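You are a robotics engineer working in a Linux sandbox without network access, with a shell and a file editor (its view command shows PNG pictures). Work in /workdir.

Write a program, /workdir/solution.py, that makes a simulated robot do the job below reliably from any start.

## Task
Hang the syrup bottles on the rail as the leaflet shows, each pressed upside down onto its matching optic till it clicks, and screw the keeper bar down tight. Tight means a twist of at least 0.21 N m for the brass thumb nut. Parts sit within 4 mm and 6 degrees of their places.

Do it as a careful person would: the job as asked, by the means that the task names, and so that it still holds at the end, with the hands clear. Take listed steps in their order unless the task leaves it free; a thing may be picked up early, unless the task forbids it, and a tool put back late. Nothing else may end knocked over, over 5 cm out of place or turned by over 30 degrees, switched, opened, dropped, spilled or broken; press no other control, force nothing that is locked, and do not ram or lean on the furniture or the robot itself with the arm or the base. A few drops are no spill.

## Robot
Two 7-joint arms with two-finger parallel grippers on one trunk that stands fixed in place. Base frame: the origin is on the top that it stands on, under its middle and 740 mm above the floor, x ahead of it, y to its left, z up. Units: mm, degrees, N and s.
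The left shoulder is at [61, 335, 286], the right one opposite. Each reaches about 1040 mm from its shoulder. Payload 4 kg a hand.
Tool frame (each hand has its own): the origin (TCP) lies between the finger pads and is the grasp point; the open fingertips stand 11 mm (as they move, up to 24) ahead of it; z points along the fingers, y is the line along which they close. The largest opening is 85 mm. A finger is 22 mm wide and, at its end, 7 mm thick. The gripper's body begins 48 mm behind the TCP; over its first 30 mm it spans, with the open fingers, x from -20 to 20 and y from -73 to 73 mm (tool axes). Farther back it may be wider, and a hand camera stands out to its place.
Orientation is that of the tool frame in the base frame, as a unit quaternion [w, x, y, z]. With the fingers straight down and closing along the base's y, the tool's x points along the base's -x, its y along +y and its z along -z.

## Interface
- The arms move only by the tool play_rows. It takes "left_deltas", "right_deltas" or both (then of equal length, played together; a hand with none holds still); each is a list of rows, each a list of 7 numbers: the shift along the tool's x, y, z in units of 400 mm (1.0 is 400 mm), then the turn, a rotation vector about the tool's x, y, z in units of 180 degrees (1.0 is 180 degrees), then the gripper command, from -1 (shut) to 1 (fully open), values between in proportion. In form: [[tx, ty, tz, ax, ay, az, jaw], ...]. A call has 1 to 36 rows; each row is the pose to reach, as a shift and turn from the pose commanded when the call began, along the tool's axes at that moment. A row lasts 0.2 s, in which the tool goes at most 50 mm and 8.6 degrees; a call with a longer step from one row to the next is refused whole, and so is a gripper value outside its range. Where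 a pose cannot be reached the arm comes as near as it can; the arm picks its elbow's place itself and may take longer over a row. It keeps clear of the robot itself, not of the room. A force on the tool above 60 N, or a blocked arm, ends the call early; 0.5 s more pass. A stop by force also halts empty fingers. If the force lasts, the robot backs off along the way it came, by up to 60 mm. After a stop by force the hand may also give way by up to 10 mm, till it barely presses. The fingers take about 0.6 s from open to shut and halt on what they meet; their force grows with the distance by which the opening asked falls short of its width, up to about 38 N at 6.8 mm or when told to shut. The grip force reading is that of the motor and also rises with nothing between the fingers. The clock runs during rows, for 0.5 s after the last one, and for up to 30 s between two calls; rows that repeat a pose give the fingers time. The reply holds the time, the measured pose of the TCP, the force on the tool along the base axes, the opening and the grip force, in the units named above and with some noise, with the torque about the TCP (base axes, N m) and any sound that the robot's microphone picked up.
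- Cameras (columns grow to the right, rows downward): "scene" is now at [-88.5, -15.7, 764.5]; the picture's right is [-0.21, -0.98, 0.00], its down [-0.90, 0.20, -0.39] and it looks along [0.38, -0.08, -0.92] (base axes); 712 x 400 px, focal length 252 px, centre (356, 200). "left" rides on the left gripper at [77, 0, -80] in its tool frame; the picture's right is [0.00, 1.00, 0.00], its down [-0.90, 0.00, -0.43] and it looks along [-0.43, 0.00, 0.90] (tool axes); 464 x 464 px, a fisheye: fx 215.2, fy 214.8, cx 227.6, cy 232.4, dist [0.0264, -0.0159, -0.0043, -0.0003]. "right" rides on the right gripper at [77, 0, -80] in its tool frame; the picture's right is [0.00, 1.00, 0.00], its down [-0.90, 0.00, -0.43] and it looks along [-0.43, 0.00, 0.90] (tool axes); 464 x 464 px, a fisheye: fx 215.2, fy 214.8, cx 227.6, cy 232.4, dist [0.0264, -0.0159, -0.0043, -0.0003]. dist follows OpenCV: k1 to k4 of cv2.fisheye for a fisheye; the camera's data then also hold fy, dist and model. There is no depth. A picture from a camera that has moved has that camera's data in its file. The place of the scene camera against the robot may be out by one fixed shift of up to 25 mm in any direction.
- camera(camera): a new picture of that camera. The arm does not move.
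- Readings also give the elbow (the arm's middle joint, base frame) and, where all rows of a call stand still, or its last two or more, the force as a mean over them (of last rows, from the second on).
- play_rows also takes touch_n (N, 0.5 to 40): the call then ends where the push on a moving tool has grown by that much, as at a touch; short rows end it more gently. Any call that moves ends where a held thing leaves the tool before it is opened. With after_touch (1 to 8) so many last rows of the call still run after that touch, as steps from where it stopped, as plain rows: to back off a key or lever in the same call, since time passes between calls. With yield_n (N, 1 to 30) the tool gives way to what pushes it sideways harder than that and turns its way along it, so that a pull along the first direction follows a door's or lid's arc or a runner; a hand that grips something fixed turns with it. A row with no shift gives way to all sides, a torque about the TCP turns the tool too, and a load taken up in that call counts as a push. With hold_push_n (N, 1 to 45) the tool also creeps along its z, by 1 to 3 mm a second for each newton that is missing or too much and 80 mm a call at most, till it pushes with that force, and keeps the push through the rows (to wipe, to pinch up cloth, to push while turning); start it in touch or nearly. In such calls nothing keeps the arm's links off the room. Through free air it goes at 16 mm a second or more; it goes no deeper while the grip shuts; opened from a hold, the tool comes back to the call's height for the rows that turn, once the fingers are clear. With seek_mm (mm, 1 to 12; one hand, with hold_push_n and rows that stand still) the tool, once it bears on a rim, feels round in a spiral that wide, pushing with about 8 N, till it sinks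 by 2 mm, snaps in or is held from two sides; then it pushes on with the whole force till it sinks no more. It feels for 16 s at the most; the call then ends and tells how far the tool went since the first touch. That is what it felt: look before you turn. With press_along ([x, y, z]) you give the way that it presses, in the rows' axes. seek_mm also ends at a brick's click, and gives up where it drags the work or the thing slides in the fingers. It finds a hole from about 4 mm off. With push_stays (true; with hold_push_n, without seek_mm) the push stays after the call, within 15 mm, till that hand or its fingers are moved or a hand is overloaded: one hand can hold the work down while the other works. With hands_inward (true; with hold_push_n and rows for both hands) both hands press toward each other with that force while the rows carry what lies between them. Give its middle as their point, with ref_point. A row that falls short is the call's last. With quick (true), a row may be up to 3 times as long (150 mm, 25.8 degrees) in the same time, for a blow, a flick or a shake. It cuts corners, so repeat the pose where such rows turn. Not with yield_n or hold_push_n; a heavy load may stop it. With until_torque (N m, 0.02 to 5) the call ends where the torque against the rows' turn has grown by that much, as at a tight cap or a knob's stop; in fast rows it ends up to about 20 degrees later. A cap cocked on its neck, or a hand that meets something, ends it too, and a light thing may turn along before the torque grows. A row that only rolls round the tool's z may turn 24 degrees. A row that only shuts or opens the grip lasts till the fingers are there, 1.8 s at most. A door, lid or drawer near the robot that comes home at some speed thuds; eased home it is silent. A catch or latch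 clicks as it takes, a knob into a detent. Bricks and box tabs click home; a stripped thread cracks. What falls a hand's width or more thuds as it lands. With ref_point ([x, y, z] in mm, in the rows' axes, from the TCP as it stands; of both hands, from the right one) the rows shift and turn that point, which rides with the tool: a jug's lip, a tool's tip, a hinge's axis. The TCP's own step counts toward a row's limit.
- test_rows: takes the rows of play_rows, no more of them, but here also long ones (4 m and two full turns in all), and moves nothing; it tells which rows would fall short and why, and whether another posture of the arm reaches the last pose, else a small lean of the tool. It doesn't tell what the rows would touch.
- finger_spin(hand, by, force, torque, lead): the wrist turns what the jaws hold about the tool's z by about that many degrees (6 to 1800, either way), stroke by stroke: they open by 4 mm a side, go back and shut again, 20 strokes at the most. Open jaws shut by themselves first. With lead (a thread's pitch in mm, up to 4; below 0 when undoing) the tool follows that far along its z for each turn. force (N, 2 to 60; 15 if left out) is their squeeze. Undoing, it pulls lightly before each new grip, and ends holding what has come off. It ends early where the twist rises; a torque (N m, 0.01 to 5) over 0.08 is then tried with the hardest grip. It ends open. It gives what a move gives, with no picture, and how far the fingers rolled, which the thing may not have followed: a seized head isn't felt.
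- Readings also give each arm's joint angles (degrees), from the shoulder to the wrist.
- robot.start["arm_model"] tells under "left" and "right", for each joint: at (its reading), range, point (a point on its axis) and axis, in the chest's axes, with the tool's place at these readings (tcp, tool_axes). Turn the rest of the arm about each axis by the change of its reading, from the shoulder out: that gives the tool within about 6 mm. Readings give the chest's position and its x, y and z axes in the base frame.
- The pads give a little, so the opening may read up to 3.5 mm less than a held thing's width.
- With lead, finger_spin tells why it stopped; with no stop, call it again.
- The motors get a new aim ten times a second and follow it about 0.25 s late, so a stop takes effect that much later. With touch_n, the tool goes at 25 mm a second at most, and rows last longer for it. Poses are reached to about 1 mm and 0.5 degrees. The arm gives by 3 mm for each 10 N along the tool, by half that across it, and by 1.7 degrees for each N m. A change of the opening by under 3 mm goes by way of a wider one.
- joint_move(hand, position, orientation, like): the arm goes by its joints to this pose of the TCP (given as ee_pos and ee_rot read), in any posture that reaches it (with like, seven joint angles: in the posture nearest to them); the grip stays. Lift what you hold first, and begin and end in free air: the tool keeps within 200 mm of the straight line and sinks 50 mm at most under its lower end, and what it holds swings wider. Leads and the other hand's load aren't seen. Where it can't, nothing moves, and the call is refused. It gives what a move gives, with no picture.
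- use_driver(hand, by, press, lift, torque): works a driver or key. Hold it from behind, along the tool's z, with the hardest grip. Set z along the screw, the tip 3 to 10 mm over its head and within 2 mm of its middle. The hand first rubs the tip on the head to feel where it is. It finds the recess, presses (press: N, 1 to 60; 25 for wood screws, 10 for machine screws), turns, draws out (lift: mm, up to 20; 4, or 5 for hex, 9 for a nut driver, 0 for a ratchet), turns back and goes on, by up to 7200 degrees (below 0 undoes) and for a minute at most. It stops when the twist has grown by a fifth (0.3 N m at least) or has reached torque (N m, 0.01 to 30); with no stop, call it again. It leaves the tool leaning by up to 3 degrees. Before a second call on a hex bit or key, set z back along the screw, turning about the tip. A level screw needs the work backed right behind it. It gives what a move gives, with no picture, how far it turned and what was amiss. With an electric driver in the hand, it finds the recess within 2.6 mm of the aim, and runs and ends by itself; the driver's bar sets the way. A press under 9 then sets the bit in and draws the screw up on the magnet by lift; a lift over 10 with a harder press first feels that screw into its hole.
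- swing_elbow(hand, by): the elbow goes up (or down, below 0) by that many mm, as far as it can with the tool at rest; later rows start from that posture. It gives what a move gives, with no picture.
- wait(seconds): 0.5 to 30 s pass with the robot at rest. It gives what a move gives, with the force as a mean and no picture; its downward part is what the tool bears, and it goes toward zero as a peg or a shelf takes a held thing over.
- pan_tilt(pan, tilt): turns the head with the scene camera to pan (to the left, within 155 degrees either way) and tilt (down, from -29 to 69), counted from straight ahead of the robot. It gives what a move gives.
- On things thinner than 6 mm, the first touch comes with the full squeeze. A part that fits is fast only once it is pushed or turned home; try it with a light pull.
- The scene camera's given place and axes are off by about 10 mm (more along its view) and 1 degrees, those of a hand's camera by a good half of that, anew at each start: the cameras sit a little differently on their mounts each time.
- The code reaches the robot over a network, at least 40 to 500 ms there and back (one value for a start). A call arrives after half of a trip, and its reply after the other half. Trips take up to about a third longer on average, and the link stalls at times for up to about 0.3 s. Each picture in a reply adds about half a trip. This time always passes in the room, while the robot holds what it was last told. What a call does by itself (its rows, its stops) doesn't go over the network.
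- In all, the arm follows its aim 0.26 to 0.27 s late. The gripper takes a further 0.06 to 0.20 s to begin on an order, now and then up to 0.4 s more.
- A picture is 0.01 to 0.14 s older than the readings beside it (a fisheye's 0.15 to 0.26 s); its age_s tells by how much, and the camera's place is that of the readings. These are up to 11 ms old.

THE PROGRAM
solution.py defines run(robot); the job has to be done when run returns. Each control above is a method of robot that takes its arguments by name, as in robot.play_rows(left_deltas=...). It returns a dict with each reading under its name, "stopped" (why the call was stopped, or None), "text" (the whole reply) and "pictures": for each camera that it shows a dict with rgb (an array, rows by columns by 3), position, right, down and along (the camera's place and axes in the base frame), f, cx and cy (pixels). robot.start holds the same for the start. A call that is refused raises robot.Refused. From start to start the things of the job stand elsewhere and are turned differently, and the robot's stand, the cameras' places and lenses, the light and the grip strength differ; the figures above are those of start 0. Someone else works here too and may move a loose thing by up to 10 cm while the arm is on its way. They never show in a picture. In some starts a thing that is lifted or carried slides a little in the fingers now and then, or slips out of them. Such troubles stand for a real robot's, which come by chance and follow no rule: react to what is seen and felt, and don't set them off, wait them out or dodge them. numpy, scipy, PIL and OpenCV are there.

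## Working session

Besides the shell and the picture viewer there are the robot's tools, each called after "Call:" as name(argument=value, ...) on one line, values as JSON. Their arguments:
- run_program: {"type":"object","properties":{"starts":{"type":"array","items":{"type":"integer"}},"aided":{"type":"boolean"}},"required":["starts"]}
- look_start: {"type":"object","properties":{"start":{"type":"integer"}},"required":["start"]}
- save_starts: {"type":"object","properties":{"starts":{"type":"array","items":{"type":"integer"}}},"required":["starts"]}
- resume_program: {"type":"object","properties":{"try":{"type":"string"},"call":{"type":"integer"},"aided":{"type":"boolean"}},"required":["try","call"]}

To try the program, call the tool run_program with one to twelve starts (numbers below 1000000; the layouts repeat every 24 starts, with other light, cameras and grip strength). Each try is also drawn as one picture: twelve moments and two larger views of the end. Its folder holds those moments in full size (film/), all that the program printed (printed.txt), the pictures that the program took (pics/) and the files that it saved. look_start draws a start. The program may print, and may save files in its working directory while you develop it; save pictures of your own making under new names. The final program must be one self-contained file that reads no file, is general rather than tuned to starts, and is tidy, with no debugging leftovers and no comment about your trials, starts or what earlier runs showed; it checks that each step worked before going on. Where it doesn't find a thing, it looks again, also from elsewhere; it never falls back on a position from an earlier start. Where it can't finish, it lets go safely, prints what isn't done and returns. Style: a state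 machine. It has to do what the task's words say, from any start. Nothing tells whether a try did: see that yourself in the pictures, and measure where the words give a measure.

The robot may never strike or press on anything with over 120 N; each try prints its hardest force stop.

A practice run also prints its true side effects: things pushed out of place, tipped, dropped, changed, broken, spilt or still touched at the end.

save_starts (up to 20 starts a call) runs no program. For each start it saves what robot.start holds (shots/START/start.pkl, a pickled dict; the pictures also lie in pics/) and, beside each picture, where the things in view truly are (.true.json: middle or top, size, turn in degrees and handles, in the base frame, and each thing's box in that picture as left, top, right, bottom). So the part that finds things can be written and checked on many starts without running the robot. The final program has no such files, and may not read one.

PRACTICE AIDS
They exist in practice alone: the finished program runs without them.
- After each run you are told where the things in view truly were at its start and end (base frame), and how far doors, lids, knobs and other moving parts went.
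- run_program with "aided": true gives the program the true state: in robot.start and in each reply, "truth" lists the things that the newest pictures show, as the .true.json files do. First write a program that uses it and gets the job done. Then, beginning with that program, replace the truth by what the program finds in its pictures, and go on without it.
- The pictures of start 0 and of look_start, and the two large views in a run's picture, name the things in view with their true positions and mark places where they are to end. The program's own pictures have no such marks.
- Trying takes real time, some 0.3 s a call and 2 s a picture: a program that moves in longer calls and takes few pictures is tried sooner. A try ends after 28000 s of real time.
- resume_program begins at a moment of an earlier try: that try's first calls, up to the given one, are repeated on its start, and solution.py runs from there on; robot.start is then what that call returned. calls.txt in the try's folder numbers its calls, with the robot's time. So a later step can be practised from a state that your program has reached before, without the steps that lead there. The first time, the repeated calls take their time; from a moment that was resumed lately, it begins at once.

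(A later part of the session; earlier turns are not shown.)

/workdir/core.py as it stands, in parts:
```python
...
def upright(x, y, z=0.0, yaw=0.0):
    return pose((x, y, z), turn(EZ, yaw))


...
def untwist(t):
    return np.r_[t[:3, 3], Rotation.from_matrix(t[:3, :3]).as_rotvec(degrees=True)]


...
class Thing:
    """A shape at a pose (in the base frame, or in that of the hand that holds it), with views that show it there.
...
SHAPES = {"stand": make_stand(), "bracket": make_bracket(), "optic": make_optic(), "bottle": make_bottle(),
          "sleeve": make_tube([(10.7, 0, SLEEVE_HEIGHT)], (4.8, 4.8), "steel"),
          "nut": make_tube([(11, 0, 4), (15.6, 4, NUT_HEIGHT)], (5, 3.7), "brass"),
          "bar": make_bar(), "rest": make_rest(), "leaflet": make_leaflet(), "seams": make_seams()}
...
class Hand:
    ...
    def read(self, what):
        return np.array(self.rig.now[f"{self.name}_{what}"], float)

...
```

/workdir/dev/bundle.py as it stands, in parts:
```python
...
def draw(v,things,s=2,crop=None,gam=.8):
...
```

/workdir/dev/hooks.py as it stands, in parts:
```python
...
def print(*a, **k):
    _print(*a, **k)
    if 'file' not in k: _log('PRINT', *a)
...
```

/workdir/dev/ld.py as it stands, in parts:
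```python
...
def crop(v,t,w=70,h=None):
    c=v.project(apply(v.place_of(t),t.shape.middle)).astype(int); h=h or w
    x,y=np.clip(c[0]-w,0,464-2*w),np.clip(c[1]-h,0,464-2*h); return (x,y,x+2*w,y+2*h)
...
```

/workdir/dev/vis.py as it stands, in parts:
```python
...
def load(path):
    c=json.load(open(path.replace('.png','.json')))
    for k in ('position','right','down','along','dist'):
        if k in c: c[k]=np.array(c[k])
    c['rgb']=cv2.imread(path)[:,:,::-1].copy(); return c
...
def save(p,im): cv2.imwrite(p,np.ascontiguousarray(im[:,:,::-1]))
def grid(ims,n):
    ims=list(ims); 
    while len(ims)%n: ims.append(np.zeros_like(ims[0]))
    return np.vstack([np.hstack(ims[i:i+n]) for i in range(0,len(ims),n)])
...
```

```bash
cd /workdir; n=$(grep -n "yellow bottle did not go home" runs/030_start90/log.txt | head -1 | cut -d: -f1); sed -n "$((n-60)),$((n+75))p" runs/030_start90/log.txt | cut -c1-330
```

```text
   follow_part yellow bottle 0.60 change [-0.3  0.   0.   0.   0.  -0. ]
   label yellow bottle -92.5 0.00
   find yellow bottle 0.57 [317.6 -31.5  76. ] z [ 0.  0. 10.]
reach #365 t=845 cpu=79 wall=12:06
   #367 play_rows {'touch_n': 5} pos [321.8 -30.2 151.9] F [-1.   0.  -0.5] w 48.6 | None | 
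grasp #367 t=850 cpu=79 wall=12:10
carry #369 t=854 cpu=80 wall=12:15
set_down #371 t=860 cpu=80 wall=12:25
   #373 pic left
   follow_held yellow bottle 0.60 change [-0.6  0.  -0.4 -0.  -0.  -0. ]
   #374 play_rows {'touch_n': 10} pos [280.6  64.2 186.4] F [-0.2 -1.1 -3. ] w 26.7 | None | 
   #375 play_rows {'touch_n': 3} pos [280.   65.  151.9] F [-0.2  0.  -3.4] w 26.7 | stopped in row 11 (left hand): TOUCH | 
release #375 t=866 cpu=80 wall=12:36
   #379 pic left
settle #379 t=872 cpu=80 wall=12:43
   follow_part yellow bottle 0.64 change [-1.3  0.1  0.   0.   0.   0. ]
search #379 t=872 cpu=80 wall=12:43
choose #379 t=872 cpu=80 wall=12:43
read_label #379 t=872 cpu=82 wall=12:45
   #384 pic left
   follow_part yellow bottle 0.66 change [0.9 0.4 0.  0.  0.  0. ]
   label yellow bottle 2.0 1.46
   #389 pic left
   follow_part yellow bottle 0.67 change [ 0.3 -0.4  0.   0.   0.  -0. ]
   label yellow bottle -2.0 0.72
choose #389 t=896 cpu=82 wall=13:08
approach #389 t=896 cpu=83 wall=13:09 yellow bottle left yellow bottle z [-7.5 -6.4  1.8]
   #398 pic left
   follow_part yellow bottle 0.66 change [-0.1  0.5  0.   0.   0.  -0. ]
reach #398 t=917 cpu=84 wall=13:29
   #400 play_rows {'touch_n': 5} pos [282.5  66.   65.7] F [ 0.8  0.2 -0.7] w 73.3 | None | 
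grasp #400 t=922 cpu=84 wall=13:33
carry #402 t=925 cpu=84 wall=13:37
align #406 t=939 cpu=85 wall=13:56
   #408 pic left
   follow_held yellow bottle 0.59 change [ 0.6  0.   0.8  0.  -0.4  0. ]
   sight: move [  1.9   2.3 -49. ] seat off [-0.6  0.1  0.1] in hand [ 1.3  0.  -1.9  0.  -0.5  0. ] home [ 210.7 -236.1  179.1]
   #409 play_rows {'touch_n': 10} pos [ 212.4 -236.9  211.3] F [ 0.8 -0.7 -3. ] w 49.1 | None | 
insert #409 t=942 cpu=85 wall=14:02
   #411 pic left
   follow_held yellow bottle 0.62 change [-0.   0.   0.1  0.  -0.2  0. ]
   sight: move [ -2.3   0.3 -32.2] seat off [-1.1 -0.2 -0.3] in hand [ 1.3  0.  -1.9  0.  -0.6  0. ] home [ 210.3 -236.7  178.8]
   #412 play_rows {'touch_n': 10} pos [ 211.1 -236.7  207.6] F [-0.1  0.  -2.4] w 49.1 | None | 
   #413 play_rows {'touch_n': 10} pos [ 212.  -236.1  206. ] F [-0.2 -0.3 -2.9] w 49.1 | None | 
   #414 play_rows {'touch_n': 10} pos [ 211.4 -237.1  204.5] F [-0.3  0.5 -2.4] w 49.1 | None | 
   #415 play_rows {'touch_n': 10} pos [ 211.6 -236.9  203.3] F [-0.4 -0.3 -3.5] w 49.1 | None | 
   #416 play_rows {'touch_n': 10} pos [ 212.1 -237.4  202.6] F [-1.2 -0.3 -1. ] w 49.1 | None | 
   #417 play_rows {'touch_n': 10} pos [ 212.3 -236.6  203.6] F [-0.2  0.3 -2.1] w 49.1 | None | 
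   #418 play_rows {'touch_n': 10} pos [ 211.2 -236.   203.8] F [-1.4 -0.2 -1.8] w 49.1 | None | 
   home_in True 7 [-0.4  0.7  0.5] [-0.5  0.3 -0.1]
   #419 play_rows {'touch_n': 4} pos [ 209.5 -235.5  184.4] F [-1.  -1.5 -2.6] w 49.1 | stopped in row 9 (left hand): TOUCH | heard: snap
press #419 t=957 cpu=86 wall=14:24
   #420 play_rows {'hold_push_n': 15} pos [ 210.4 -235.6  183.5] F [ 1.4  0.9 12.4] w 49.1 | None | 
   proud 4.7 off [0.1 1.1] tool [-4.8 -1.   0. ]
   #421 play_rows {'hold_push_n': 35} pos [ 212.2 -236.   182. ] F [ 6.2  2.4 32.3] w 49.1 | None | 
   proud 3.3 off [1.9 0.7] tool [-3.5  0.5 -1.3]
   #422 play_rows {'hold_push_n': 35} pos [ 212.7 -236.2  181.7] F [ 6.   1.3 31.2] w 49.1 | None | 
   proud 3.1 off [2.4 0.5] tool [-3.3  1.  -1.6]
back_out #422 t=971 cpu=86 wall=14:43
   #423 play_rows {'touch_n': 20} pos [ 209.5 -236.3  199.8] F [ 0.1 -0.9 -3.2] w 49.1 | None | 
PRINT Trouble: the yellow bottle did not go home.
recover #423 t=974 cpu=86 wall=14:47
retry #423 t=974 cpu=86 wall=14:47
   #425 pic left
   follow_held yellow bottle 0.63 change [-0.   0.   0.  -0.  -0.1 -0. ]
carry #425 t=975 cpu=86 wall=14:51
   #426 play_rows {'touch_n': 8} pos [ 211.  -234.1  270.8] F [ 0.3  0.6 -3.7] w 49.1 | None | 
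align #427 t=981 cpu=86 wall=14:59
   #429 pic left
   follow_held yellow bottle 0.59 change [-1.3  0.   0.7 -0.  -0.  -0. ]
   sight: move [  3.5   2.9 -50.7] seat off [0.6 0.4 0. ] in hand [-0.1  0.  -1.1  0.  -0.8  0. ] home [ 212.1 -235.5  177.8]
   #430 play_rows {'touch_n': 10} pos [ 213.4 -235.2  209.2] F [ 1.1  0.  -0.3] w 49.1 | None | 
insert #430 t=985 cpu=86 wall=15:05
   #432 pic left
   follow_held yellow bottle 0.64 change [ 0.1  0.   0.3 -0.   0.   0. ]
   sight: move [ -0.9  -0.2 -31.5] seat off [ 0.3  0.7 -0. ] in hand [-0.   0.  -0.8 -0.  -0.7  0. ] home [ 212.  -235.   177.6]
   #433 play_rows {'touch_n': 10} pos [ 212.5 -235.3  209.2] F [1.  0.7 4.4] w 49.1 | None | 
   #434 play_rows {'touch_n': 10} pos [ 214.1 -235.7  208.3] F [-0.1  0.8  9.9] w 49.1 | None | 
   home_in False 2 [ 0.8 -0.7  6.2] [ 0.  -0.6 -0.6]
back_out #434 t=990 cpu=87 wall=15:13
   #435 play_rows {'touch_n': 20} pos [ 215.1 -235.2  215.7] F [-1.   0.7 -3.5] w 49.1 | None | 
PRINT Trouble: the yellow bottle did not go home.
recover #435 t=992 cpu=87 wall=15:16
retry #435 t=992 cpu=87 wall=15:16
   #437 pic left
   follow_held yellow bottle 0.65 change [-0.1  0.   0.2 -0.   0.   0. ]
carry #437 t=993 cpu=87 wall=15:20
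   #438 play_rows {'touch_n': 8} pos [ 216.1 -235.8  336.5] F [ 0.3  0.  -2.9] w 49.1 | None | 
   #440 joint_move {} pos [331.6 -82.9 139.3] F [ 0.4  0.2 -3.3] w 52.6 | stopped (left hand): the arm was blocked; the commanded pose is now the measured one | stops so far: 1
PRINT Trouble: the left arm was stopped: stopped (left hand): the arm was blocked; the commanded pose is now the measured one.
recover #440 t=1008 cpu=89 wall=15:40
retry #440 t=1008 cpu=89 wall=15:40
   #442 pic left
   follow_held yellow bottle 0.25 change [-2.1  0.  -1.9  0.   0.1  0. ]
carry #442 t=1009 cpu=89 wall=15:44
   #443 joint_move {} pos [291.1 -42.2 136.8] F [0.6 0.6 0.4] w 0.0 | stopped (left hand): the held thing left the tool; the commanded pose is now the measured one | heard: thud / stops so far: 1
PRINT Trouble: the left arm was stopped: stopped (left hand): the held thing left the tool; the commanded pose is now the measured one.
recover #443 t=1012 cpu=89 wall=15:48
PRINT The yellow bottle has left the fingers.
   #445 play_rows {'touch_n': 8} pos [329.8   1.7 152.8] F [ 0.5 -0.7 -0.6] w 71.3 | None | stops so far: 1
search #445 t=1018 cpu=89 wall=15:53
inspect #445 t=1018 cpu=89 wall=15:53
   #453 pic right
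   seated 0.63
search #453 t=1038 cpu=90 wall=16:13
inspect #453 t=1038 cpu=90 wall=16:13
   seated 0.10
   #457 pic right
   seated 0.08
   #467 pic right
   seated 0.12
PRINT The yellow optic has not stayed in its place.
search #467 t=1077 cpu=98 wall=16:57
inspect #467 t=1077 cpu=98 wall=16:57
   seated 0.71
search #467 t=1077 cpu=98 wall=16:57
inspect #467 t=1077 cpu=98 wall=16:57
   seated 0.73
search #467 t=1077 cpu=98 wall=16:57
   label yellow bottle -2.0 0.36
   find yellow bottle 0.61 [374.  -26.   26.1] z [-10.   -0.2   0.5]
   #472 pic right
   label yellow bottle 6.0 0.11
   find yellow bottle 0.76 [374.  -24.9  25.4] z [-10.    0.2   0.1]
   #475 pic right
   label yellow bottle 6.9 0.12
   find yellow bottle 0.76 [374.3 -24.9  25.3] z [-10.    0.2   0.1]
search #475 t=1098 cpu=106 wall=17:26
   find_on_rail yellow optic 0.16 [ 191.4 -264.2   76.6] z [ 0.5 -0.3 10. ]
   find yellow optic 0.33 [275.9 -22.4  51.5] z [ 0.  0. 10.]
   #479 pic right
   find_on_rail yellow optic 0.15 [ 193.2 -228.6   78.4] z [0.5 2.7 9.6]
   find yellow optic 0.33 [275.9 -22.4  51.5] z [ 0.  0. 10.]
   #484 pic right
   find_on_rail yellow optic 0.14 [ 192.  -200.8   77.4] z [ 0.6 -2.5  9.7]
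   find yellow optic 0.31 [275.6 -24.8  51.5] z [ 0.  0. 10.]
```

```bash
cd /workdir; grep -n "BACK\b.*=\|^OVERLAP\|^MATES" src/*.py | head -4; sed -n '154,158p;316,320p' runs/030_start87/calls.txt | cut -c1-300; ls runs/030_start87 | grep -v pkl; python - <<'EOF'
import re,glob
for f in sorted(glob.glob('runs/0[23]*/log.txt')):
    if f[5:8] not in('023','024','030'): continue
    L=open(f).read().split('\n'); out=[]; cur=None
    for l in L:
        if l.startswith('approach'): cur=re.sub(r'.*wall=\S+ ','',l).split(' z ')[0]; first=True; snap=False
        if 'snap' in l: snap=True
        if l.startswith('   proud') and 'bottle' in cur: out.append(cur.split()[0][0]+cur.split()[2][0].upper()+('*' if snap else '')+l.split()[1])
    print(f[5:17],out)
EOF
```

```text
src/d_parts.py:6:BRACKET_BACK, BRACKET_FRONT, BRACKET_TOP, SLOT_X, SLOT_TOP, POCKET_X = -18.7, 17.6, 42.0, -7.3, 34.3, 8.2
src/d_parts.py:13:TABLE_BACK, TABLE_FRONT, TABLE_SIDE = -390.0, 295.0, 650.0
src/d_parts.py:15:MATES = {"optic": (TONGUE_X, 0, HOOK_UNDERSIDE), "bottle": (0, 0, BOTTLE_HEIGHT - 20)}
src/g_grasp.py:64:OVERLAP = {"bracket": SLOT_TOP, "optic": HOOK_UNDERSIDE - TONGUE_END, "bottle": CORK_TOP - COLLAR_TOP,
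154 316.4 s play_rows
155 318.5 s play_rows
156 320.4 s play_rows
157 323.6 s play_rows
158 325.4 s play_rows
316 626.6 s play_rows
317 629.0 s play_rows
318 630.9 s play_rows
319 634.0 s play_rows
320 635.7 s play_rows
calls.txt
film
film.png
log.txt
pics
printed.txt
solution.py
023_start72/ ['rL*-0.8', 'yL*-0.6', 'gL*-1.1']
023_start73/ ['rL*-0.7', 'yL*-1.0', 'gL*-0.5']
023_start74/ ['rL*-0.0', 'yL*-0.0', 'gL*-0.8']
023_start75/ []
023_start76/ ['rL*-1.0', 'yL*-1.3', 'gL*-0.3']
023_start77/ ['rL*0.1', 'yL*-0.7', 'gL*-0.7']
023_start81/ ['rL*-0.6', 'yL*-0.8', 'gL*-0.0']
023_start94/ ['rL*-0.7', 'gR*-0.4', 'yL*-1.0']
024_start78/ ['rL*-1.9', 'yL*-1.2', 'gL*-0.6']
024_start79/ ['rL*-0.5', 'yL*-0.7', 'gL*-0.4']
024_start80/ ['rL*-1.4', 'yL*-0.8', 'gL*-0.9']
024_start82/ ['rL*-0.9', 'yL*-1.0', 'gL*-0.2']
024_start83/ ['rL*-0.8', 'yL*-1.1', 'gL*-1.3']
024_start84/ ['rL-2.8', 'rL-5.5', 'rL-47.0']
024_start85/ ['rL*-0.5', 'yL*-1.4', 'gL*-0.6']
024_start86/ ['rL*-1.4', 'yL*-0.6', 'gL*-1.7']
030_start87/ ['rL*-0.6', 'yL*-1.1', 'gL*-0.5']
030_start88/ ['rL*-1.0', 'yL*-0.7', 'gL*-0.6']
030_start89/ ['rL*-0.2', 'yL*-0.3', 'gL*-1.0']
030_start90/ ['rL*4.3', 'rL*2.6', 'yL*4.7', 'yL*3.3', 'yL*3.1']
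030_start91/ ['rL*-1.2', 'yL*-1.0', 'gL*-0.8']
030_start92/ ['rL*-1.6', 'yL*-1.4', 'gL*-1.4']
030_start93/ ['rL*-0.5', 'yL*-0.7', 'gL*-0.2']
030_start95/ ['rL*2.3', 'yL*2.4', 'gL*1.5']
```

```bash
cd /workdir; grep -n "PRINT" runs/030_start89/log.txt | sed -n '12,40p' | cut -c1-80 | tr '\n' ' '; n=$(grep -n "The nut has left" runs/030_start89/log.txt | head -1 | cut -d: -f1); sed -n "$((n-8)),$((n+125))p" runs/030_start89/log.txt | grep -v "touch_n': 10} .*None\|^search\|^recover\|^retry\|^choose\|^grasp\|^reach\|^inspect" | sed 's/ cpu=[0-9]*//; s/  */ /g' | cut -c1-250
```

```text
838:PRINT Trouble: the right hand was stopped: stopped in row 2 (right hand): th 840:PRINT The nut has left the fingers. 890:PRINT Trouble: the nut did not go home. 958:PRINT Trouble: the nut did not go home. 960:PRINT The nut has left the fingers. 999:PRINT Trouble: the nut did not go home. 1005:PRINT Trouble: the nut has slid in the fingers. 1071:PRINT Trouble: the nut did not go home. 1099:PRINT Trouble: the nut did not go home. 1187:PRINT Trouble: the nut did not go home. 1217:PRINT Trouble: the nut did not go home. 1284:PRINT Trouble: the nut did not go home. 1312:PRINT Trouble: the nut did not go home. 1400:PRINT Trouble: the nut did not go home. 1430:PRINT Trouble: the nut did not go home. 1499:PRINT Trouble: the nut did not go home. 1527:PRINT Trouble: the nut did not go home. 1566:PRINT Trouble: the left hand's load has shifted. 1568:PRINT The nut has left the fingers. 1590:PRINT The nut is not where it was. 1638:PRINT The nut is not where it was. 1764:PRINT Done: the bottles hang, and both nuts are tight.  #836 pic right
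 follow_part nut 0.64 change [-0.4 -0.6 0. 0. 0. 0. ]
 #838 play_rows {'touch_n': 5} pos [181. 58.7 25.4] F [-0.4 0.6 0.2] w 51.6 | None | 
 #840 play_rows {} pos [180.1 58.9 70.1] F [-1. 0.1 0.1] w 0.0 | stopped in row 2 (right hand): the held thing left the tool; the commanded pose is now the measured one | 
PRINT Trouble: the right hand was stopped: stopped in row 2 (right hand): the held thing left the tool; the commanded pose is now the measured one.
PRINT The nut has left the fingers.
 #842 play_rows {'touch_n': 8} pos [179.9 59.8 131.9] F [-0.8 -0.6 -0.3] w 51.6 | None | 
 #847 pic right
 seated 0.70
 seated 0.67
 seated 0.64
 find nut 0.66 [220.8 29.1 9. ] z [ 0. 0. 10.]
 #851 pic right
 find nut 0.75 [220.3 31. 9. ] z [ 0. 0. 10.]
 #854 pic right
 find nut 0.77 [218.6 32.2 9. ] z [ 0. 0. 10.]
approach #854 t=2059 wall=37:22 nut right left nut z [ 0. 0. -10.]
 #859 pic right
 follow_part nut 0.69 change [ 1.8 -0. 0. 0. 0. -0. ]
 #861 play_rows {'touch_n': 5} pos [221.5 32.4 26.8] F [ 0.3 0.1 -1.3] w 51.0 | None | 
carry #863 t=2081 wall=37:42
align #865 t=2087 wall=37:51
 #867 pic right
 follow_held nut 0.60 change [ 0.4 0. 0.3 -0. 0. -0. ]
 sight: move [ 0.9 0.6 -34. ] seat off [0. 0. 0.] in hand [-1. 0. 1.4 -0. -0. -0. ] home [201.5 -84.1 289.3]
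insert #868 t=2091 wall=37:57
 #870 pic right
 follow_held nut 0.61 change [ 0. 0. 0. 0. -0. -0.]
 sight: move [ -0.2 -0.9 -21.5] seat off [0. 0. 0.] in hand [-0.9 0. 1.4 0. -0. -0. ] home [201.6 -84.1 289.3]
 home_in True 7 [0.1 0.9 0.7] [ 0.5 0. -0.3]
 #878 play_rows {'touch_n': 4} pos [201.8 -84.1 302. ] F [ 1.8 -1.8 -0.7] w 31.8 | stopped in row 3 (right hand): TOUCH | 
 #879 play_rows {'hold_push_n': 8, 'seek_mm': 4} pos [206. -82.8 287.3] F [-0.4 -1. 0.9] w 30.4 | stopped in row 10 (right hand): it sank and bears again, or is held from two sides; the commanded pose is now the measured one | the right tool went sin
 proud -9.5 off [4.4 1.3] tool [ 4.6 -0.1 2. ]
press #879 t=2115 wall=38:27
back_out #879 t=2115 wall=38:27
 #880 play_rows {'touch_n': 20} pos [206.5 -83.6 324.7] F [ 0. 0.9 -1.5] w 30.4 | None | 
PRINT Trouble: the nut did not go home.
 #882 pic right
 follow_held nut 0.59 change [-2.4 -0. -1.7 0. 0. 0. ]
carry #882 t=2119 wall=38:35
 #883 play_rows {'touch_n': 8} pos [207.4 -83.9 374.7] F [-0.1 0. -0.8] w 30.4 | None | 
set_down #887 t=2136 wall=39:01
 #889 pic right
 follow_held nut 0.67 change [-0.5 0. -0.3 0. -0. -0. ]
 #891 play_rows {'touch_n': 3} pos [319. -81.4 25.4] F [-0.6 0.2 0.2] w 30.4 | stopped in row 16 (right hand): TOUCH | 
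release #891 t=2143 wall=39:13
 #895 pic right
settle #895 t=2148 wall=39:18
 #900 pic right
 seated 0.72
 seated 0.67
 seated 0.63
 find nut 0.78 [320.6 -76.6 9. ] z [ 0. 0. 10.]
 #903 pic right
 find nut 0.77 [320.5 -75.9 9. ] z [ 0. 0. 10.]
approach #903 t=2168 wall=39:36 nut left left nut z [ 0. 0. -10.]
 #911 pic left
 follow_part nut 0.69 change [ 0.2 -0.9 0. 0. 0. -0. ]
 #913 play_rows {'touch_n': 5} pos [320.2 -75.7 24.9] F [-1. -0.2 -0.2] w 52.0 | None | 
carry #915 t=2198 wall=39:59
align #918 t=2206 wall=40:10
 #920 pic left
 follow_held nut 0.70 change [-0.1 0. 0.1 -0. -0.1 0. ]
 sight: move [ 0.1 0.6 -37.3] seat off [0. 0. 0.] in hand [ 1.4 0. -0.6 -0. -0.3 0. ] home [200.7 -83.6 286.7]
insert #921 t=2210 wall=40:15
 #923 pic left
 follow_held nut 0.70 change [-0. 0. 0.1 -0. -0.1 0. ]
 sight: move [ 0.1 -0.2 -21.5] seat off [0. 0. 0.] in hand [ 1.3 0. -0.5 -0. -0.4 0. ] home [200.3 -84. 286.9]
 home_in True 4 [-0.2 0.1 -0.2] [ 0.2 0. -0.2]
 #928 play_rows {'touch_n': 4} pos [199.7 -84.5 287.1] F [-0.1 0.3 0.5] w 31.4 | stopped in row 8 (left hand): TOUCH | 
press #928 t=2220 wall=40:27
 #929 play_rows {'hold_push_n': 8} pos [199.7 -84.5 287. ] F [-0.2 1.8 7.5] w 31.4 | None | 
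 proud -7.4 off [-0.6 -0.5] tool [ 0.5 0.6 -0.1]
screw #929 t=2223 wall=40:31
 #930 spin 1800.0 [200.2 -85.3 285.8] w 48.0 0.1 {'stopped': None, 'time': 2288.4, 'fingers rolled': 910.0, 'strokes': 6}
 #931 spin 1800.0 [200.7 -83.9 286.1] w 46.7 0.1 {'stopped': None, 'time': 2348.6, 'fingers rolled': 720.0, 'strokes': 5}
 #932 spin 1800.0 [200.4 -84.5 287.6] w 46.7 0.1 {'stopped': None, 'time': 2408.5, 'fingers rolled': 720.0, 'strokes': 5}
 #933 spin 1800.0 [199.9 -84.7 289. ] w 46.7 0.1 {'stopped': None, 'time': 2468.7, 'fingers rolled': 720.0, 'strokes': 5}
 #934 spin 1250.0000000000002 [200. -84.1 292. ] w 46.7 0.0 {'stopped': None, 'time': 2529.0, 'fingers rolled': 720.0, 'strokes': 5}
 #935 spin 530.0000000000002 [200.8 -84.3 294.1] w 46.7 0.0 {'stopped': None, 'time': 2575.3, 'fingers rolled': 530.0, 'strokes': 4}
 #936 spin -1800.0 [200.9 -84.8 297.6] w 46.7 0.1 {'stopped': None, 'time': 2642.5, 'fingers rolled': -850.0, 'strokes': 5}
 #937 spin -1670.0 [200.5 -83.9 301.8] w 34.5 0.0 {'stopped': None, 'time': 2730.8, 'fingers rolled': -658.0, 'strokes': 6}
 #938 spin -1012.0000000000002 [199.9 -83.1 304. ] w 0.0 19.6 {'stopped': 'the jaws are shut, and hold nothing', 'time': 2733.5, 'fingers rolled': 0.0, 'strokes': 0}
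back_out #938 t=2734 wall=54:38
 #939 play_rows {'touch_n': 20} pos [199.9 -83.1 321.1] F [0.4 0.2 0.2] w 0.0 | None | 
PRINT Trouble: the nut did not go home.
PRINT The nut has left the fingers.
 #941 play_rows {'touch_n': 8} pos [200.2 -80.9 381. ] F [ 0.3 -0.9 0. ] w 51.2 | None | 
 #948 pic right
 seated 0.69
```

```bash
cd /workdir; export OMP_NUM_THREADS=1 OPENBLAS_NUM_THREADS=1; python - <<'EOF'
import re,glob,pickle,numpy as np
from core import untwist
np.set_printoptions(suppress=True,precision=1,linewidth=200)
for f in sorted(glob.glob('runs/0[23]*/log.txt')):
    if f[5:8] not in('023','024','030'): continue
    L=open(f).read().split('\n'); out=[]; cur=None
    for l in L:
        if l.startswith('approach'): cur=re.sub(r'.*wall=\S+ ','',l).split(' z ')[0]
        if l.startswith('   proud') and 'nut' in cur: out.append(cur.split()[1][0].upper()+l.split()[1])
    s=sorted(glob.glob(f[:-7]+'state_*.pkl'))
    c=pickle.load(open(s[0],'rb'))['cams'] if s else {}
    print(f[5:17],' '.join(out),*[(untwist(v[0]),v[2]) for v in c.values()])
EOF
grep -n "nut" src/d_parts.py src/g_grasp.py; grep -n "def make_tube" -A22 src/d_parts.py; grep -n "def make_nut" -A22 src/d_parts.py
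```

```text
023_start72/ R0.2 L-0.7 (array([ 9.2,  5.9, -3.9, -0. , -0.6, -0.1]), array([-0. , -0.7,  0.4])) (array([-3.3, -6.1, -1.1, -0.6,  0. , -0. ]), array([ 0. ,  0.7, -0.2]))
023_start73/ R-0.3 L0.1 (array([-0.6,  0.8,  1. , -0.1, -0.4, -0.2]), array([-0.4, -0.4,  0.4])) (array([-0.3,  2. , -1.9, -0. , -0.7,  0.3]), array([ 0.4,  0.4, -0.3]))
023_start74/  (array([ 0.3, -0.7,  8.2, -0.7,  0.2,  0.2]), array([ 0.7, -0.1,  0.6])) (array([ 2.1, -4.8, -5.9, -0.1, -0.2,  0. ]), array([-0.7,  0.1, -0.2]))
023_start75/  (array([ 2.1,  2.4, -4.5,  0.3,  0.5, -0.6]), array([0.8, 0.1, 0.1])) (array([ 0.6,  5.2, -4.7, -0.7,  0. ,  0.2]), array([-0.8, -0.1, -0.5]))
023_start76/ L-0.1 (array([ -1. ,   4.2, -14.7,   0.1,   0.1,   0.1]), array([ 0.5, -0.1,  0.6])) (array([ 1. , -7.8, -2.4, -0.4, -0. , -0.3]), array([-0.5,  0.1, -0. ]))
023_start77/ R0.1 L-0.2 L-0.2 (array([-5.2,  1.2,  1.7, -0.1,  0. , -0.1]), array([ 0.4, -0.1,  0.6])) (array([-1.9,  2.1,  0.9, -0.7,  0.6,  0.8]), array([-0.4,  0.1, -0.4]))
023_start81/ R-0.7 R-0.3 (array([ 6.2,  2.1,  7. , -0.5,  0. , -0.4]), array([ 0.4, -0.2,  0.4])) (array([ -0.5,  -5.9, -14.6,   0.2,  -0.4,   0. ]), array([-0.4,  0.2, -0.3]))
023_start94/ R-0.6 R-0.9 (array([  6.4,   3.6, -10.2,  -0.1,   0.2,   0.6]), array([ 0.5, -0.3,  0.2])) (array([-2.4, -0.1, -3.5, -0.5, -0. ,  0.5]), array([-0.5,  0.3, -0. ]))
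024_start78/ R-0.3 L-0.4 L-0.4 (array([-1. ,  3.2,  7.9, -0.2,  0.2,  0.2]), array([0.5, 0.5, 0.4])) (array([  2. ,  -2.3, -13. ,  -0. ,   0.3,  -0. ]), array([-0.5, -0.5, -0.4]))
024_start79/ R-0.1 L-0.4 (array([-0.3,  0.6,  0.4, -0.2, -0.3, -0.3]), array([-0.2, -0.2,  0.4])) (array([-6. ,  3. ,  1.6, -0.3,  0.3,  0.2]), array([ 0.2,  0.2, -0.3]))
024_start80/ R-0.1 L-0.6 (array([-3.6, -4. , -5.1,  0.2,  0.1,  0.2]), array([-0.5, -0.6,  0.3])) (array([-0.3, -4.5,  5.3,  0.7, -0.4, -0. ]), array([ 0.5,  0.5, -0.6]))
024_start82/ R-0.2 R0.0 (array([-3. , -1.2,  8.9, -0.5, -0.2,  0.2]), array([-0.6, -0.4,  0.7])) (array([ 2.2, -2.3,  1.9, -0.1,  0.1,  0.3]), array([ 0.6,  0.4, -0.5]))
024_start83/ R0.2 L0.3 (array([ 4.4, -3.1, -7. , -0.3, -0.4,  0.1]), array([ 0.1, -0.1,  0.4])) (array([ 4.2, -3.5,  8.3, -0.3, -0.3,  0.3]), array([-0.1,  0.1, -0.3]))
024_start84/  (array([-3. ,  4. , -6.1, -0.3,  0.3,  0.1]), array([-0.4,  0.8,  0.1])) (array([ 2.2,  2.2, -3.1,  0.4, -0.2,  0.8]), array([ 0.4, -0.8, -0.6]))
024_start85/ R0.1 L0.1 (array([-2.6, -2.1, -6.4,  0.8,  0.4,  0.6]), array([-0.2, -0.3,  0.4])) (array([ 1.7, -1.2, -2.7, -0.1, -0.4, -0.2]), array([ 0.2,  0.3, -0.3]))
024_start86/ R-0.8 R-0.9 R-0.7 (array([ 1.2,  1.6, -9.5, -0.5, -0.5, -0.1]), array([-0.5,  0.3,  0.4])) (array([ 2.9,  3.6, -0.1, -0.3, -0.1, -0.2]), array([ 0.5, -0.3, -0.1]))
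030_start87/ R-0.1 L-1.9 L-1.9 (array([ 0.6,  3.8,  2.5, -0.3,  0.7,  0.1]), array([ 0. , -0.6,  0.4])) (array([-5. ,  1. , -7.6,  0. ,  0.1, -0.3]), array([-0. ,  0.6, -0.1]))
030_start88/ R-0.4 L0.2 (array([2.5, 0.2, 3.3, 0.1, 0.4, 0.3]), array([0.6, 0.7, 0.6])) (array([-1.6, -1.2,  2.8, -0.4,  0. ,  0.4]), array([-0.6, -0.7, -0.2]))
030_start89/ R-1.4 R-9.5 L-7.4 R-4.5 L-6.9 R-8.4 R-10.7 L-7.3 R-8.6 R-9.0 L-8.6 R-0.1 (array([ 6.1, -2.9,  3.5,  0.3, -0.5,  0.2]), array([ 0.1, -0.5,  0.6])) (array([ 1.2, -0.2,  3.5, -0.4, -0.4, -0.3]), array([-0.1,  0.5, -0.2]))
030_start90/  (array([  4. ,   3.3, -16. ,   0.1,   0. ,  -0.3]), array([-0. ,  0.6,  2.4])) (array([ 0.2,  3.1, -1.9,  0.3,  0.2,  0.4]), array([ 0. , -0.6, -0.3]))
030_start91/ R-0.7 R-0.7 L-0.4 (array([-0.8, -4.3, -4.5,  0.5, -0.1, -0.7]), array([ 0.3, -0.6,  0.4])) (array([-0.1, -0.4,  1.7,  0.2, -0.5, -0.3]), array([-0.3,  0.6, -0.4]))
030_start92/ R-0.3 R-0.3 L-0.1 (array([  1.5,   5.9, -11.5,   0.6,  -0.1,  -0.1]), array([-0.6,  0.2,  0.3])) (array([ 1.2,  0.4, -4.5,  0.4, -0.2,  0.2]), array([ 0.6, -0.2, -0.4]))
030_start93/ R-0.6 R-1.0 (array([ 4.1,  3.9,  7.5,  0.3, -0.1,  0.7]), array([-0.3,  0.7,  0.2])) (array([-1.8,  1.3, -2.4, -0.5,  0.3,  0.9]), array([ 0.3, -0.7, -0.5]))
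030_start95/ R0.7 R0.6 L0.0 (array([  3.9,   5.7, -15.5,  -0.1,  -0.1,  -0.3]), array([ 0.5, -0.5,  2. ])) (array([-5.2,  0.7, -8.3,  0.2,  0.2,  0.2]), array([-0.5,  0.5, -0.5]))
src/d_parts.py:186:          "nut": make_tube([(11, 0, 4), (15.6, 4, NUT_HEIGHT)], (5, 3.7), "brass"),
src/d_parts.py:194:    "bottle": [LYING], "sleeve": [LYING], "nut": [LYING, OVERTURNED], "bar": []}.items()}
src/d_parts.py:202:    "nut": [(0, 0, 9, 17)],
src/g_grasp.py:46:    "nut": [
src/g_grasp.py:58:           for kind, width, low in (("nut", 31.5, 3), ("sleeve", 21.4, 22))}
src/g_grasp.py:61:            "sleeve": ((27, 20), range(30, 61, 5)), "nut": ((16,), range(30, 61, 5))}
src/g_grasp.py:63:SYMMETRIES = {"sleeve": range(0, 360, 30), "nut": range(0, 360, 15), "bar": (0, 180)}
src/g_grasp.py:66:           "nut": STUD_TOP - POST_TOP - SLEEVE_HEIGHT - BAR_THICKNESS}
src/g_grasp.py:104:               "nut": [(across, 31.2, 10), (z, NUT_HEIGHT, 9)]}[part.kind]
src/g_grasp.py:122:        rolls, heights = range(0, 360, 30 if part.kind == "nut" else 180), [2 * part.shape.middle[2] - heights[0]]
src/g_grasp.py:159:            "nut": upright(POST_X, y, bar_z + BAR_THICKNESS)}[kind]
126:def make_tube(steps, bores, tone):
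127-    """A tube; steps lists (radius, foot, top) upward, and bores holds the hole's radius at both ends."""
128-    s = Shape(1.5)
129-    for radius, foot, top in steps:
130-        s.lathe([(radius, foot), (radius, top)])
131-        s.ring(radius, foot)
132-        s.ring(radius, top)
133-    s.paint_round(tone, radius, np.linspace(foot, top, 5)[1::2], range(0, 360, 60))
134-    for radius, bore, z in zip((steps[0][0], steps[-1][0]), bores, (0, steps[-1][2])):
135-        s.ring(bore, z)
136-        s.paint_round(tone, (radius + bore) / 2, [z], range(0, 360, 45))
137-        s.paint("bore", [-0.7, 0.7], [-0.7, 0.7], [z])
138-    return s
139-
140-
141-def make_bar():
142-    s = Shape(8.0)
143-    s.box((-15, 15), (-172, 172), (0, BAR_THICKNESS), edges="y")
144-    s.spacing = 1.5
145-    for side in (-1, 1):
146-        rectangle(s, (-15, 15), 172 * side, (0, BAR_THICKNESS))
147-        for z in (0, BAR_THICKNESS):
148-            s.ring(5, z, (0, POST_Y * side))
```

```bash
cd /workdir; cat src/g_grasp.py | sed -n '1,160p' | cut -c1-150
```

```text
def grip(centre, heading, lean, ahead):
    """A tool pose in a part's frame.

    The camera's side faces heading; lean tips the wrist toward that side (below zero) or away from it;
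    the point centre lies so far ahead of the TCP.
    """
    r = turn(EZ, heading) @ turn(EY, -lean) @ np.diag([1.0, -1, -1])
    return pose(np.array(centre, float) - ahead * r[:, 2], r)


class Grasp:
    """One way to hold a part: its width between the fingers, and tool poses that hold it so, each with a cost."""

    def __init__(self, width, spare, grips, seats=True):
        self.width, self.opening, self.seats = width, width + spare, seats
        self.grips, self.costs = (np.array(column, float) for column in zip(*grips))


def sine(degrees):
    return float(np.sin(np.radians(degrees)))


def steps(half, step):
    return range(-half, half + 1, step)


GRASPS = {
    "bracket": [
        Grasp(36.3, 18, [(grip((0, 0, 30), h, lean, 10), abs(lean) / 6) for h in (90, -90) for lean in steps(60, 10)]),
        Grasp(33.6, 18, [(grip((11 * sine(90 - lean), 0, 15 + 10 * abs(sine(lean))), h, sign * lean, fingertip(33.6)),
                          4 + abs(lean) / 6 + sign) for h, sign in ((180, 1), (0, -1)) for lean in steps(70, 10)])],
    "optic": [
        Grasp(41.4, 18, [(grip((0, 0, 58), h + turned, lean, 5), abs(lean) / 8 + abs(turned) / 5 + extra)
                         for h, extra in ((180, 0), (0, 2)) for turned in steps(30, 10) for lean in steps(60, 15)
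                         if abs(turned) + abs(lean) / 2 < 33]),
        Grasp(41.4, 18, [(grip((0, 0, 58), h + turned, lean, 5), abs(lean) / 8 + abs(turned) / 8)
                         for h in (180, 0) for turned in (-45, -25, 25, 45) for lean in steps(60, 15)], seats=False)],
    "bottle": [
        Grasp(48.8, 24, [(grip((0, 0, z), 180 + turned, lean, 3), (90 - lean) / 5 + abs(turned) / 8 + (z - 66) / 6)
                         for z in (66, 84) for turned in steps(50, 10) for lean in (88, 82, 76)]),
        Grasp(26.2, 22, [(grip((0, 0, 139), h, lean, 10), abs(lean) / 5)
                         for h in range(0, 360, 30) for lean in steps(60, 20)], seats=False)],
    "sleeve": [
        Grasp(21.4, 22, [(grip((0, 0, 32), h, lean, 10), abs(lean) / 5)
                         for h in range(0, 360, 30) for lean in steps(45, 15)])],
    "nut": [
        Grasp(31.5, 20, [(grip((0, 0, 3), h, 0, fingertip(31.5)), 0) for h in range(0, 360, 15)]),
        Grasp(31.5, 20, [(grip((0, 0, 3 + 11 * abs(sine(lean))), h, lean, fingertip(31.5)), abs(lean) / 5)
                         for h in range(0, 360, 30) for lean in (-35, -20, 20, 35)], seats=False)],
    "bar": [
        Grasp(30.0, 22, [(grip((0, y, 1 + 11 * abs(sine(lean))), h, lean, fingertip(30)), 6 * (y == 0) + abs(lean) / 2)
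                         for h in (90, -90) for y in (0, 44 * sine(h)) for lean in (-15, 0, 15)])],
}
# A finer choice of grips, for a small part that stands in a corner.
CRAMPED = {kind: Grasp(width, 16, [(grip((0, 0, low + 11 * abs(sine(lean))), h, lean, fingertip(width)) @ pose(aside * EX),
                                    abs(lean) / 5 + abs(aside) / 2) for h in range(0, 360, 15) for lean in steps(60, 10)
                                   for aside in (-4, 0, 4)], seats=False)
           for kind, width, low in (("nut", 31.5, 3), ("sleeve", 21.4, 22))}
# For a fallen part: the heights along its axis at which it is held, and the leans toward its top, to stand it up.
RIGHTING = {"bracket": ((21,), range(30, 61, 5)), "optic": ((94,), range(10, 81, 10)), "bottle": ((66, 84, 48), (2, 8, 14)),
            "sleeve": ((27, 20), range(30, 61, 5)), "nut": ((16,), range(30, 61, 5))}
# The turns about its upright axis that leave a part as it was, and how far it sinks onto its seat.
SYMMETRIES = {"sleeve": range(0, 360, 30), "nut": range(0, 360, 15), "bar": (0, 180)}
OVERLAP = {"bracket": SLOT_TOP, "optic": HOOK_UNDERSIDE - TONGUE_END, "bottle": CORK_TOP - COLLAR_TOP,
           "sleeve": STUD_TOP - POST_TOP, "bar": STUD_TOP - POST_TOP - SLEEVE_HEIGHT,
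           "nut": STUD_TOP - POST_TOP - SLEEVE_HEIGHT - BAR_THICKNESS}
BACK, LIFT, HOVER = 60.0, 45.0, 22.0


def is_fallen(part):
    return part.kind != "bar" and bool(part.at[2, 2] < 0.9)


def is_tipped(part):
    return part.kind == "bar" and abs(part.at[2, 0]) > 0.24


def levelled(bar):
    """A bar's pose with its roll taken out."""
    along, across = bar.at[:3, 1], unit(np.cross(bar.at[:3, 1], EZ))
    return pose(bar.middle, np.column_stack([across, along, np.cross(across, along)])) @ pose(-bar.shape.middle)


def astride(bar):
    """The open hand astride the middle of a bar that leans on its rest."""
    frame = inverse(bar.at) @ levelled(bar)
    return Grasp(30.0, 22, [(frame @ grip((0, 0, 1 + 11 * abs(sine(lean))), h, lean, fingertip(30)), abs(lean) / 2)
                            for h in (90, -90) for lean in steps(30, 15)], seats=False)


def is_overturned(part):
    return part.at[2, 2] < -0.7


def pinches(part):
    """Where the fingers can close on a fallen part: a level line, the width, and the height along its axis."""
    x, y, z = part.at[:3, :3].T
    across = y if is_overturned(part) else unit(np.cross(EZ, z))
    faces = [(line * np.copysign(1, line @ across), width, 21) for line, width in ((x, 36.3), (y, 33.6), (z, BRACKET_TOP))]
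    options = {"bracket": sorted(faces, key=lambda face: -face[0] @ across),
               "optic": [(across, 17.0, 94), (across, 41.4, 31), (across, 41.4, 58)],
               "bottle": [(across, 48.8, height) for height in (66, 30, 90)] + [(across, 26.2, 136)],
               "sleeve": [(across, 21.4, 22), (z, SLEEVE_HEIGHT, 22)],
               "nut": [(across, 31.2, 10), (z, NUT_HEIGHT, 9)]}[part.kind]
    return [option for option in options if abs(option[0][2]) < 0.7]


def from_above(part, line, width, height, lean, depth=16.0):
    """Two grips on a fallen part that close along a level line, with the fingertips at most depth past its axis."""
    ahead = unit(np.cross(line, EZ))
    frame = pose(apply(part.at, height * EZ), np.column_stack([ahead, line, np.cross(ahead, line)]))
    depth = min(depth, (frame[2, 3] - part.shape.lowest(part.at) - 1.5 - 11 * abs(sine(lean))) / sine(90 - lean))
    return [inverse(part.at) @ frame @ grip((0, 0, 0), h, sign * lean, fingertip(width) - depth)
            for h, sign in ((0, -1), (180, 1))]


def righting(part):
    """Grips on a fallen part for a quarter turn about the fingers' line, and the ways it then stands or lies."""
    (across, width, _), (heights, leans) = pinches(part)[0], RIGHTING[part.kind]
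    rolls, lies, grips = [0], [np.eye(4)], []
    if is_overturned(part):
        rolls, heights = range(0, 360, 30 if part.kind == "nut" else 180), [2 * part.shape.middle[2] - heights[0]]
        lies = [part.shape.resting(LYING @ turn(EZ, roll)) for roll in rolls]
    for line, height, lean in itertools.product(turn(EZ, rolls) @ across, heights, leans):
        under = 15.6 if is_overturned(part) else height - COLLAR_TOP * (part.kind == "optic")
        depth = min((under - 1.5 - 11 * sine(90 - lean)) / sine(lean), 16)
        cost = abs(lean - np.mean(leans)) / 5 + abs(height - heights[0]) / 6
        grips += [(tool, cost) for tool in from_above(part, line, width, height, lean, depth)]
    return Grasp(width, 20, grips, seats=False), lies


def moving(part):
    """Ways to hold a fallen part, so as to lay it down elsewhere."""
    for line, width, height in pinches(part):
        balls = tool_balls(width + 12)
        grips = [(tool, abs(lean) / 6 + (16 - depth) / 2) for lean in steps(50, 10) for depth in (16, 8, 3)
                 for tool in from_above(part, line, width, height, lean, depth)
                 if (part.shape.distance(apply(tool, balls[:, :3])) > balls[:, 3] - 2.5).all()]
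        if grips:
            yield Grasp(width, 12, grips, seats=False)


def holds(part):
    """All ways to take hold of a part as it stands or lies."""
    return list(moving(part)) if is_fallen(part) else GRASPS[part.kind] + [CRAMPED.get(part.kind)] * (part.kind in CRAMPED)


def seat(kind, y, hung=False):
    """Where a part is put, in the stand's frame, or where it hangs once it is let go."""
    bracket_z = RAIL_TOP - SLOT_TOP
    optic_z = bracket_z + BRACKET_TOP - HOOK_UNDERSIDE
    bar_z = POST_TOP + SLEEVE_HEIGHT
    sagging = pose(SAG_CENTRE, turn(EY, SAG)) @ pose(np.negative(SAG_CENTRE))
    return {"bracket": upright(RAIL_X - SLOT_X, y, bracket_z),
            "optic": (sagging if hung else np.eye(4)) @ upright(OPTIC_X, y, optic_z),
            "bottle": sagging @ pose((OPTIC_X, y, optic_z + COLLAR_TOP + BOTTLE_HEIGHT), turn(EX, 180)),
            "sleeve": upright(POST_X, y, POST_TOP),
            "bar": upright(POST_X, 0, bar_z),
            "nut": upright(POST_X, y, bar_z + BAR_THICKNESS)}[kind]
```

```bash
cd /workdir; export OMP_NUM_THREADS=1 OPENBLAS_NUM_THREADS=1; ./lg 030_start89 1540 1800 200 | grep -v "seated\|touch_n: 5\|sight\|carry" | head -120; cat > dev/n1.py <<'EOF'
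from dev.ld import *
ims=[]
for n in (836,851,859,867,870,903,911,920,923):
    v,T,p,d=load('030_start89',n)
    if p is None or p.kind!='nut': p=Thing('nut',SHAPES['nut'],upright(220,31) if n<860 else upright(320,-76))
    ims.append(draw(v,[],3,crop(v,p,50),.7,False))
V.save('v/a.png',V.grid(ims,5))
EOF
python -m dev.n1
```

```text
 #1540 pic right
 find nut 0.50 [222.2 -220.1 15.5] z [0.1 -0. 10.]
 #1545 pic right
 find nut 0.32 [263.9 -177.3 14.6] z [1. -9.9 0.5]
 #1549 pic right
 find nut 0.32 [263.9 -177.3 14.6] z [1. -9.9 0.5]
 #1556 pic left
 find nut 0.32 [263.9 -177.3 14.6] z [1. -9.9 0.5]
 #1565 pic right
 find nut 0.32 [263.9 -177.3 14.6] z [1. -9.9 0.5]
 #1572 pic right
 find nut 0.32 [263.9 -177.3 14.6] z [1. -9.9 0.5]
 #1575 pic right
 find nut 0.32 [263.9 -177.3 14.6] z [1. -9.9 0.5]
 #1585 pic left
approach #1585 t=6296 nut right None z [6.4 -0. -7.7]
 #1593 pic right
 follow_part nut 0.32 change [5.7 2.9 -0.2 0.2 0.3 4.8]
 find nut 0.35 [264.7 -155.6 9.] z [0. 0. 10.]
PRINT The nut is not where it was.
 find nut 0.58 [256.3 -161.5 16.2] z [0.9 -9.9 -0.7]
 #1598 pic right
 find nut 0.46 [249.3 -157.9 9.] z [0. 0. 10.]
 #1602 pic right
 find nut 0.53 [256.4 -163.2 15.7] z [2.3 -9.7 -0.]
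 #1605 pic right
 find nut 0.42 [228.4 -227.1 24.2] z [10. 0. 0.2]
 #1608 pic right
 find nut 0.38 [243.4 -161.1 17.9] z [-0.2 0.2 -10.]
 #1617 pic right
 find nut 0.36 [250.1 -172.6 9.3] z [-0. 0.3 -10.]
 #1627 pic left
 find nut 0.36 [265. -161.3 8.4] z [0.4 -0.1 -10.]
 #1632 pic left
 find nut 0.34 [-168.1 -32.9 9.] z [0. 0. 10.]
 #1637 pic left
 find nut 0.33 [68.7 -687.5 9.] z [0. 0. 10.]
 #1645 pic right
 find nut 0.25 [-14.6 414.8 9.] z [0. 0. 10.]
 #1650 pic right
 find nut 0.34 [264.2 -175.9 14.6] z [2.2 -9.8 -0.3]
 #1654 pic right
 find nut 0.28 [-60.2 73.6 9.] z [0. 0. 10.]
 #1659 pic left
 find nut 0.30 [248.5 -140.4 9.] z [0. 0. 10.]
 #1664 pic left
 find nut 0.30 [248.5 -140.4 9.] z [0. 0. 10.]
 #1670 pic right
 find nut 0.30 [248.5 -140.4 9.] z [0. 0. 10.]
 #1674 pic right
 find nut 0.30 [248.5 -140.4 9.] z [0. 0. 10.]
 #1680 pic right
 find nut 0.38 [93.8 -266.6 9.] z [0. 0. 10.]
 #1686 pic right
 find nut 0.23 [-16.6 409.9 9.] z [0. 0. 10.]
 #1692 pic right
 find nut 0.27 [-172.3 385.3 9.] z [0. 0. 10.]
 #1698 pic right
 find nut 0.27 [-172.3 385.3 9.] z [0. 0. 10.]
 #1702 pic right
approach #1702 t=6658 nut right None z [4.8 -1.5 -8.7]
 #1707 pic right
 follow_part nut 0.71 change [-0. -0.1 0.2 -0. -0.7 -0.4]
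 #1712 {touch_n: 8} pos [263.9 -160.5 93.7] F [-0.3 -0.5 -0.3] w 17.9 
 #1717 pic right
 #1719 {touch_n: 3} pos [332.5 2.7 28.9] F [0.1 -0.8 0.1] w 17.9 | 11 : TOUCH |
 #1723 pic right
 find nut 0.45 [331.2 3.7 15.4] z [2.3 9.7 -0.1]
 #1727 pic right
 find nut 0.69 [339.6 1. 16.2] z [2.7 9.6 0.]
approach #1727 t=6707 nut left None z [7.1 -0. -7.1]
 #1737 pic left
 follow_part nut 0.69 change [0.2 -0. -0.2 -0. -0.5 0.2]
 #1748 pic left
 #1750 {touch_n: 3} pos [329.7 -0.5 26.7] F [0. -0.1 -0.3] w 32.0 | 11 : TOUCH |
 #1754 pic left
 find nut 0.71 [339.3 0.4 9.] z [0. 0. 10.]
 #1759 pic left
 find nut 0.72 [339.5 0.5 9.] z [0. 0. 10.]
approach #1759 t=6777 nut right left nut z [0. 0. -10.]
 #1766 pic right
 follow_part nut 0.69 change [0.4 -0.8 0. 0. 0. -0.]
 #1774 pic right
 #1777 pic right
 #1785 {touch_n: 4} pos [200.5 -84.6 296.5] F [1.1 -1.6 0.2] w 30.6 | 5 : TOUCH |
 #1786 {push: 8} pos [200.4 -84.7 296.5] F [-1.8 -4. 5.5] w 30.6 
 proud -0.1 off [0. -0.9] tool [-0.9 0.1 -7.4]
screw #1786 t=6830
 #1787 spin 1800.0 [200.4 -84. 294.] w 46.9 0.0 {stopped: None, time: 6894.3, fingers rolled: 900.0, strokes: 6}
 #1788 spin 1800.0 [200.3 -85.1 290.7] w 46.1 0.0 {stopped: None, time: 6954.9, fingers rolled: 720.0, strokes: 5}
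 #1789 spin 1800.0 [200.3 -85.4 287.6] w 46.1 0.0 {stopped: the twist at the wrist rose to the torque asked for, time: 7019.4, fingers rolled: 553.0, strokes: 6}
 #1793 pic right
finish #1793 t=7024
PRINT Done: the bottles hang, and both nuts are tight.
```

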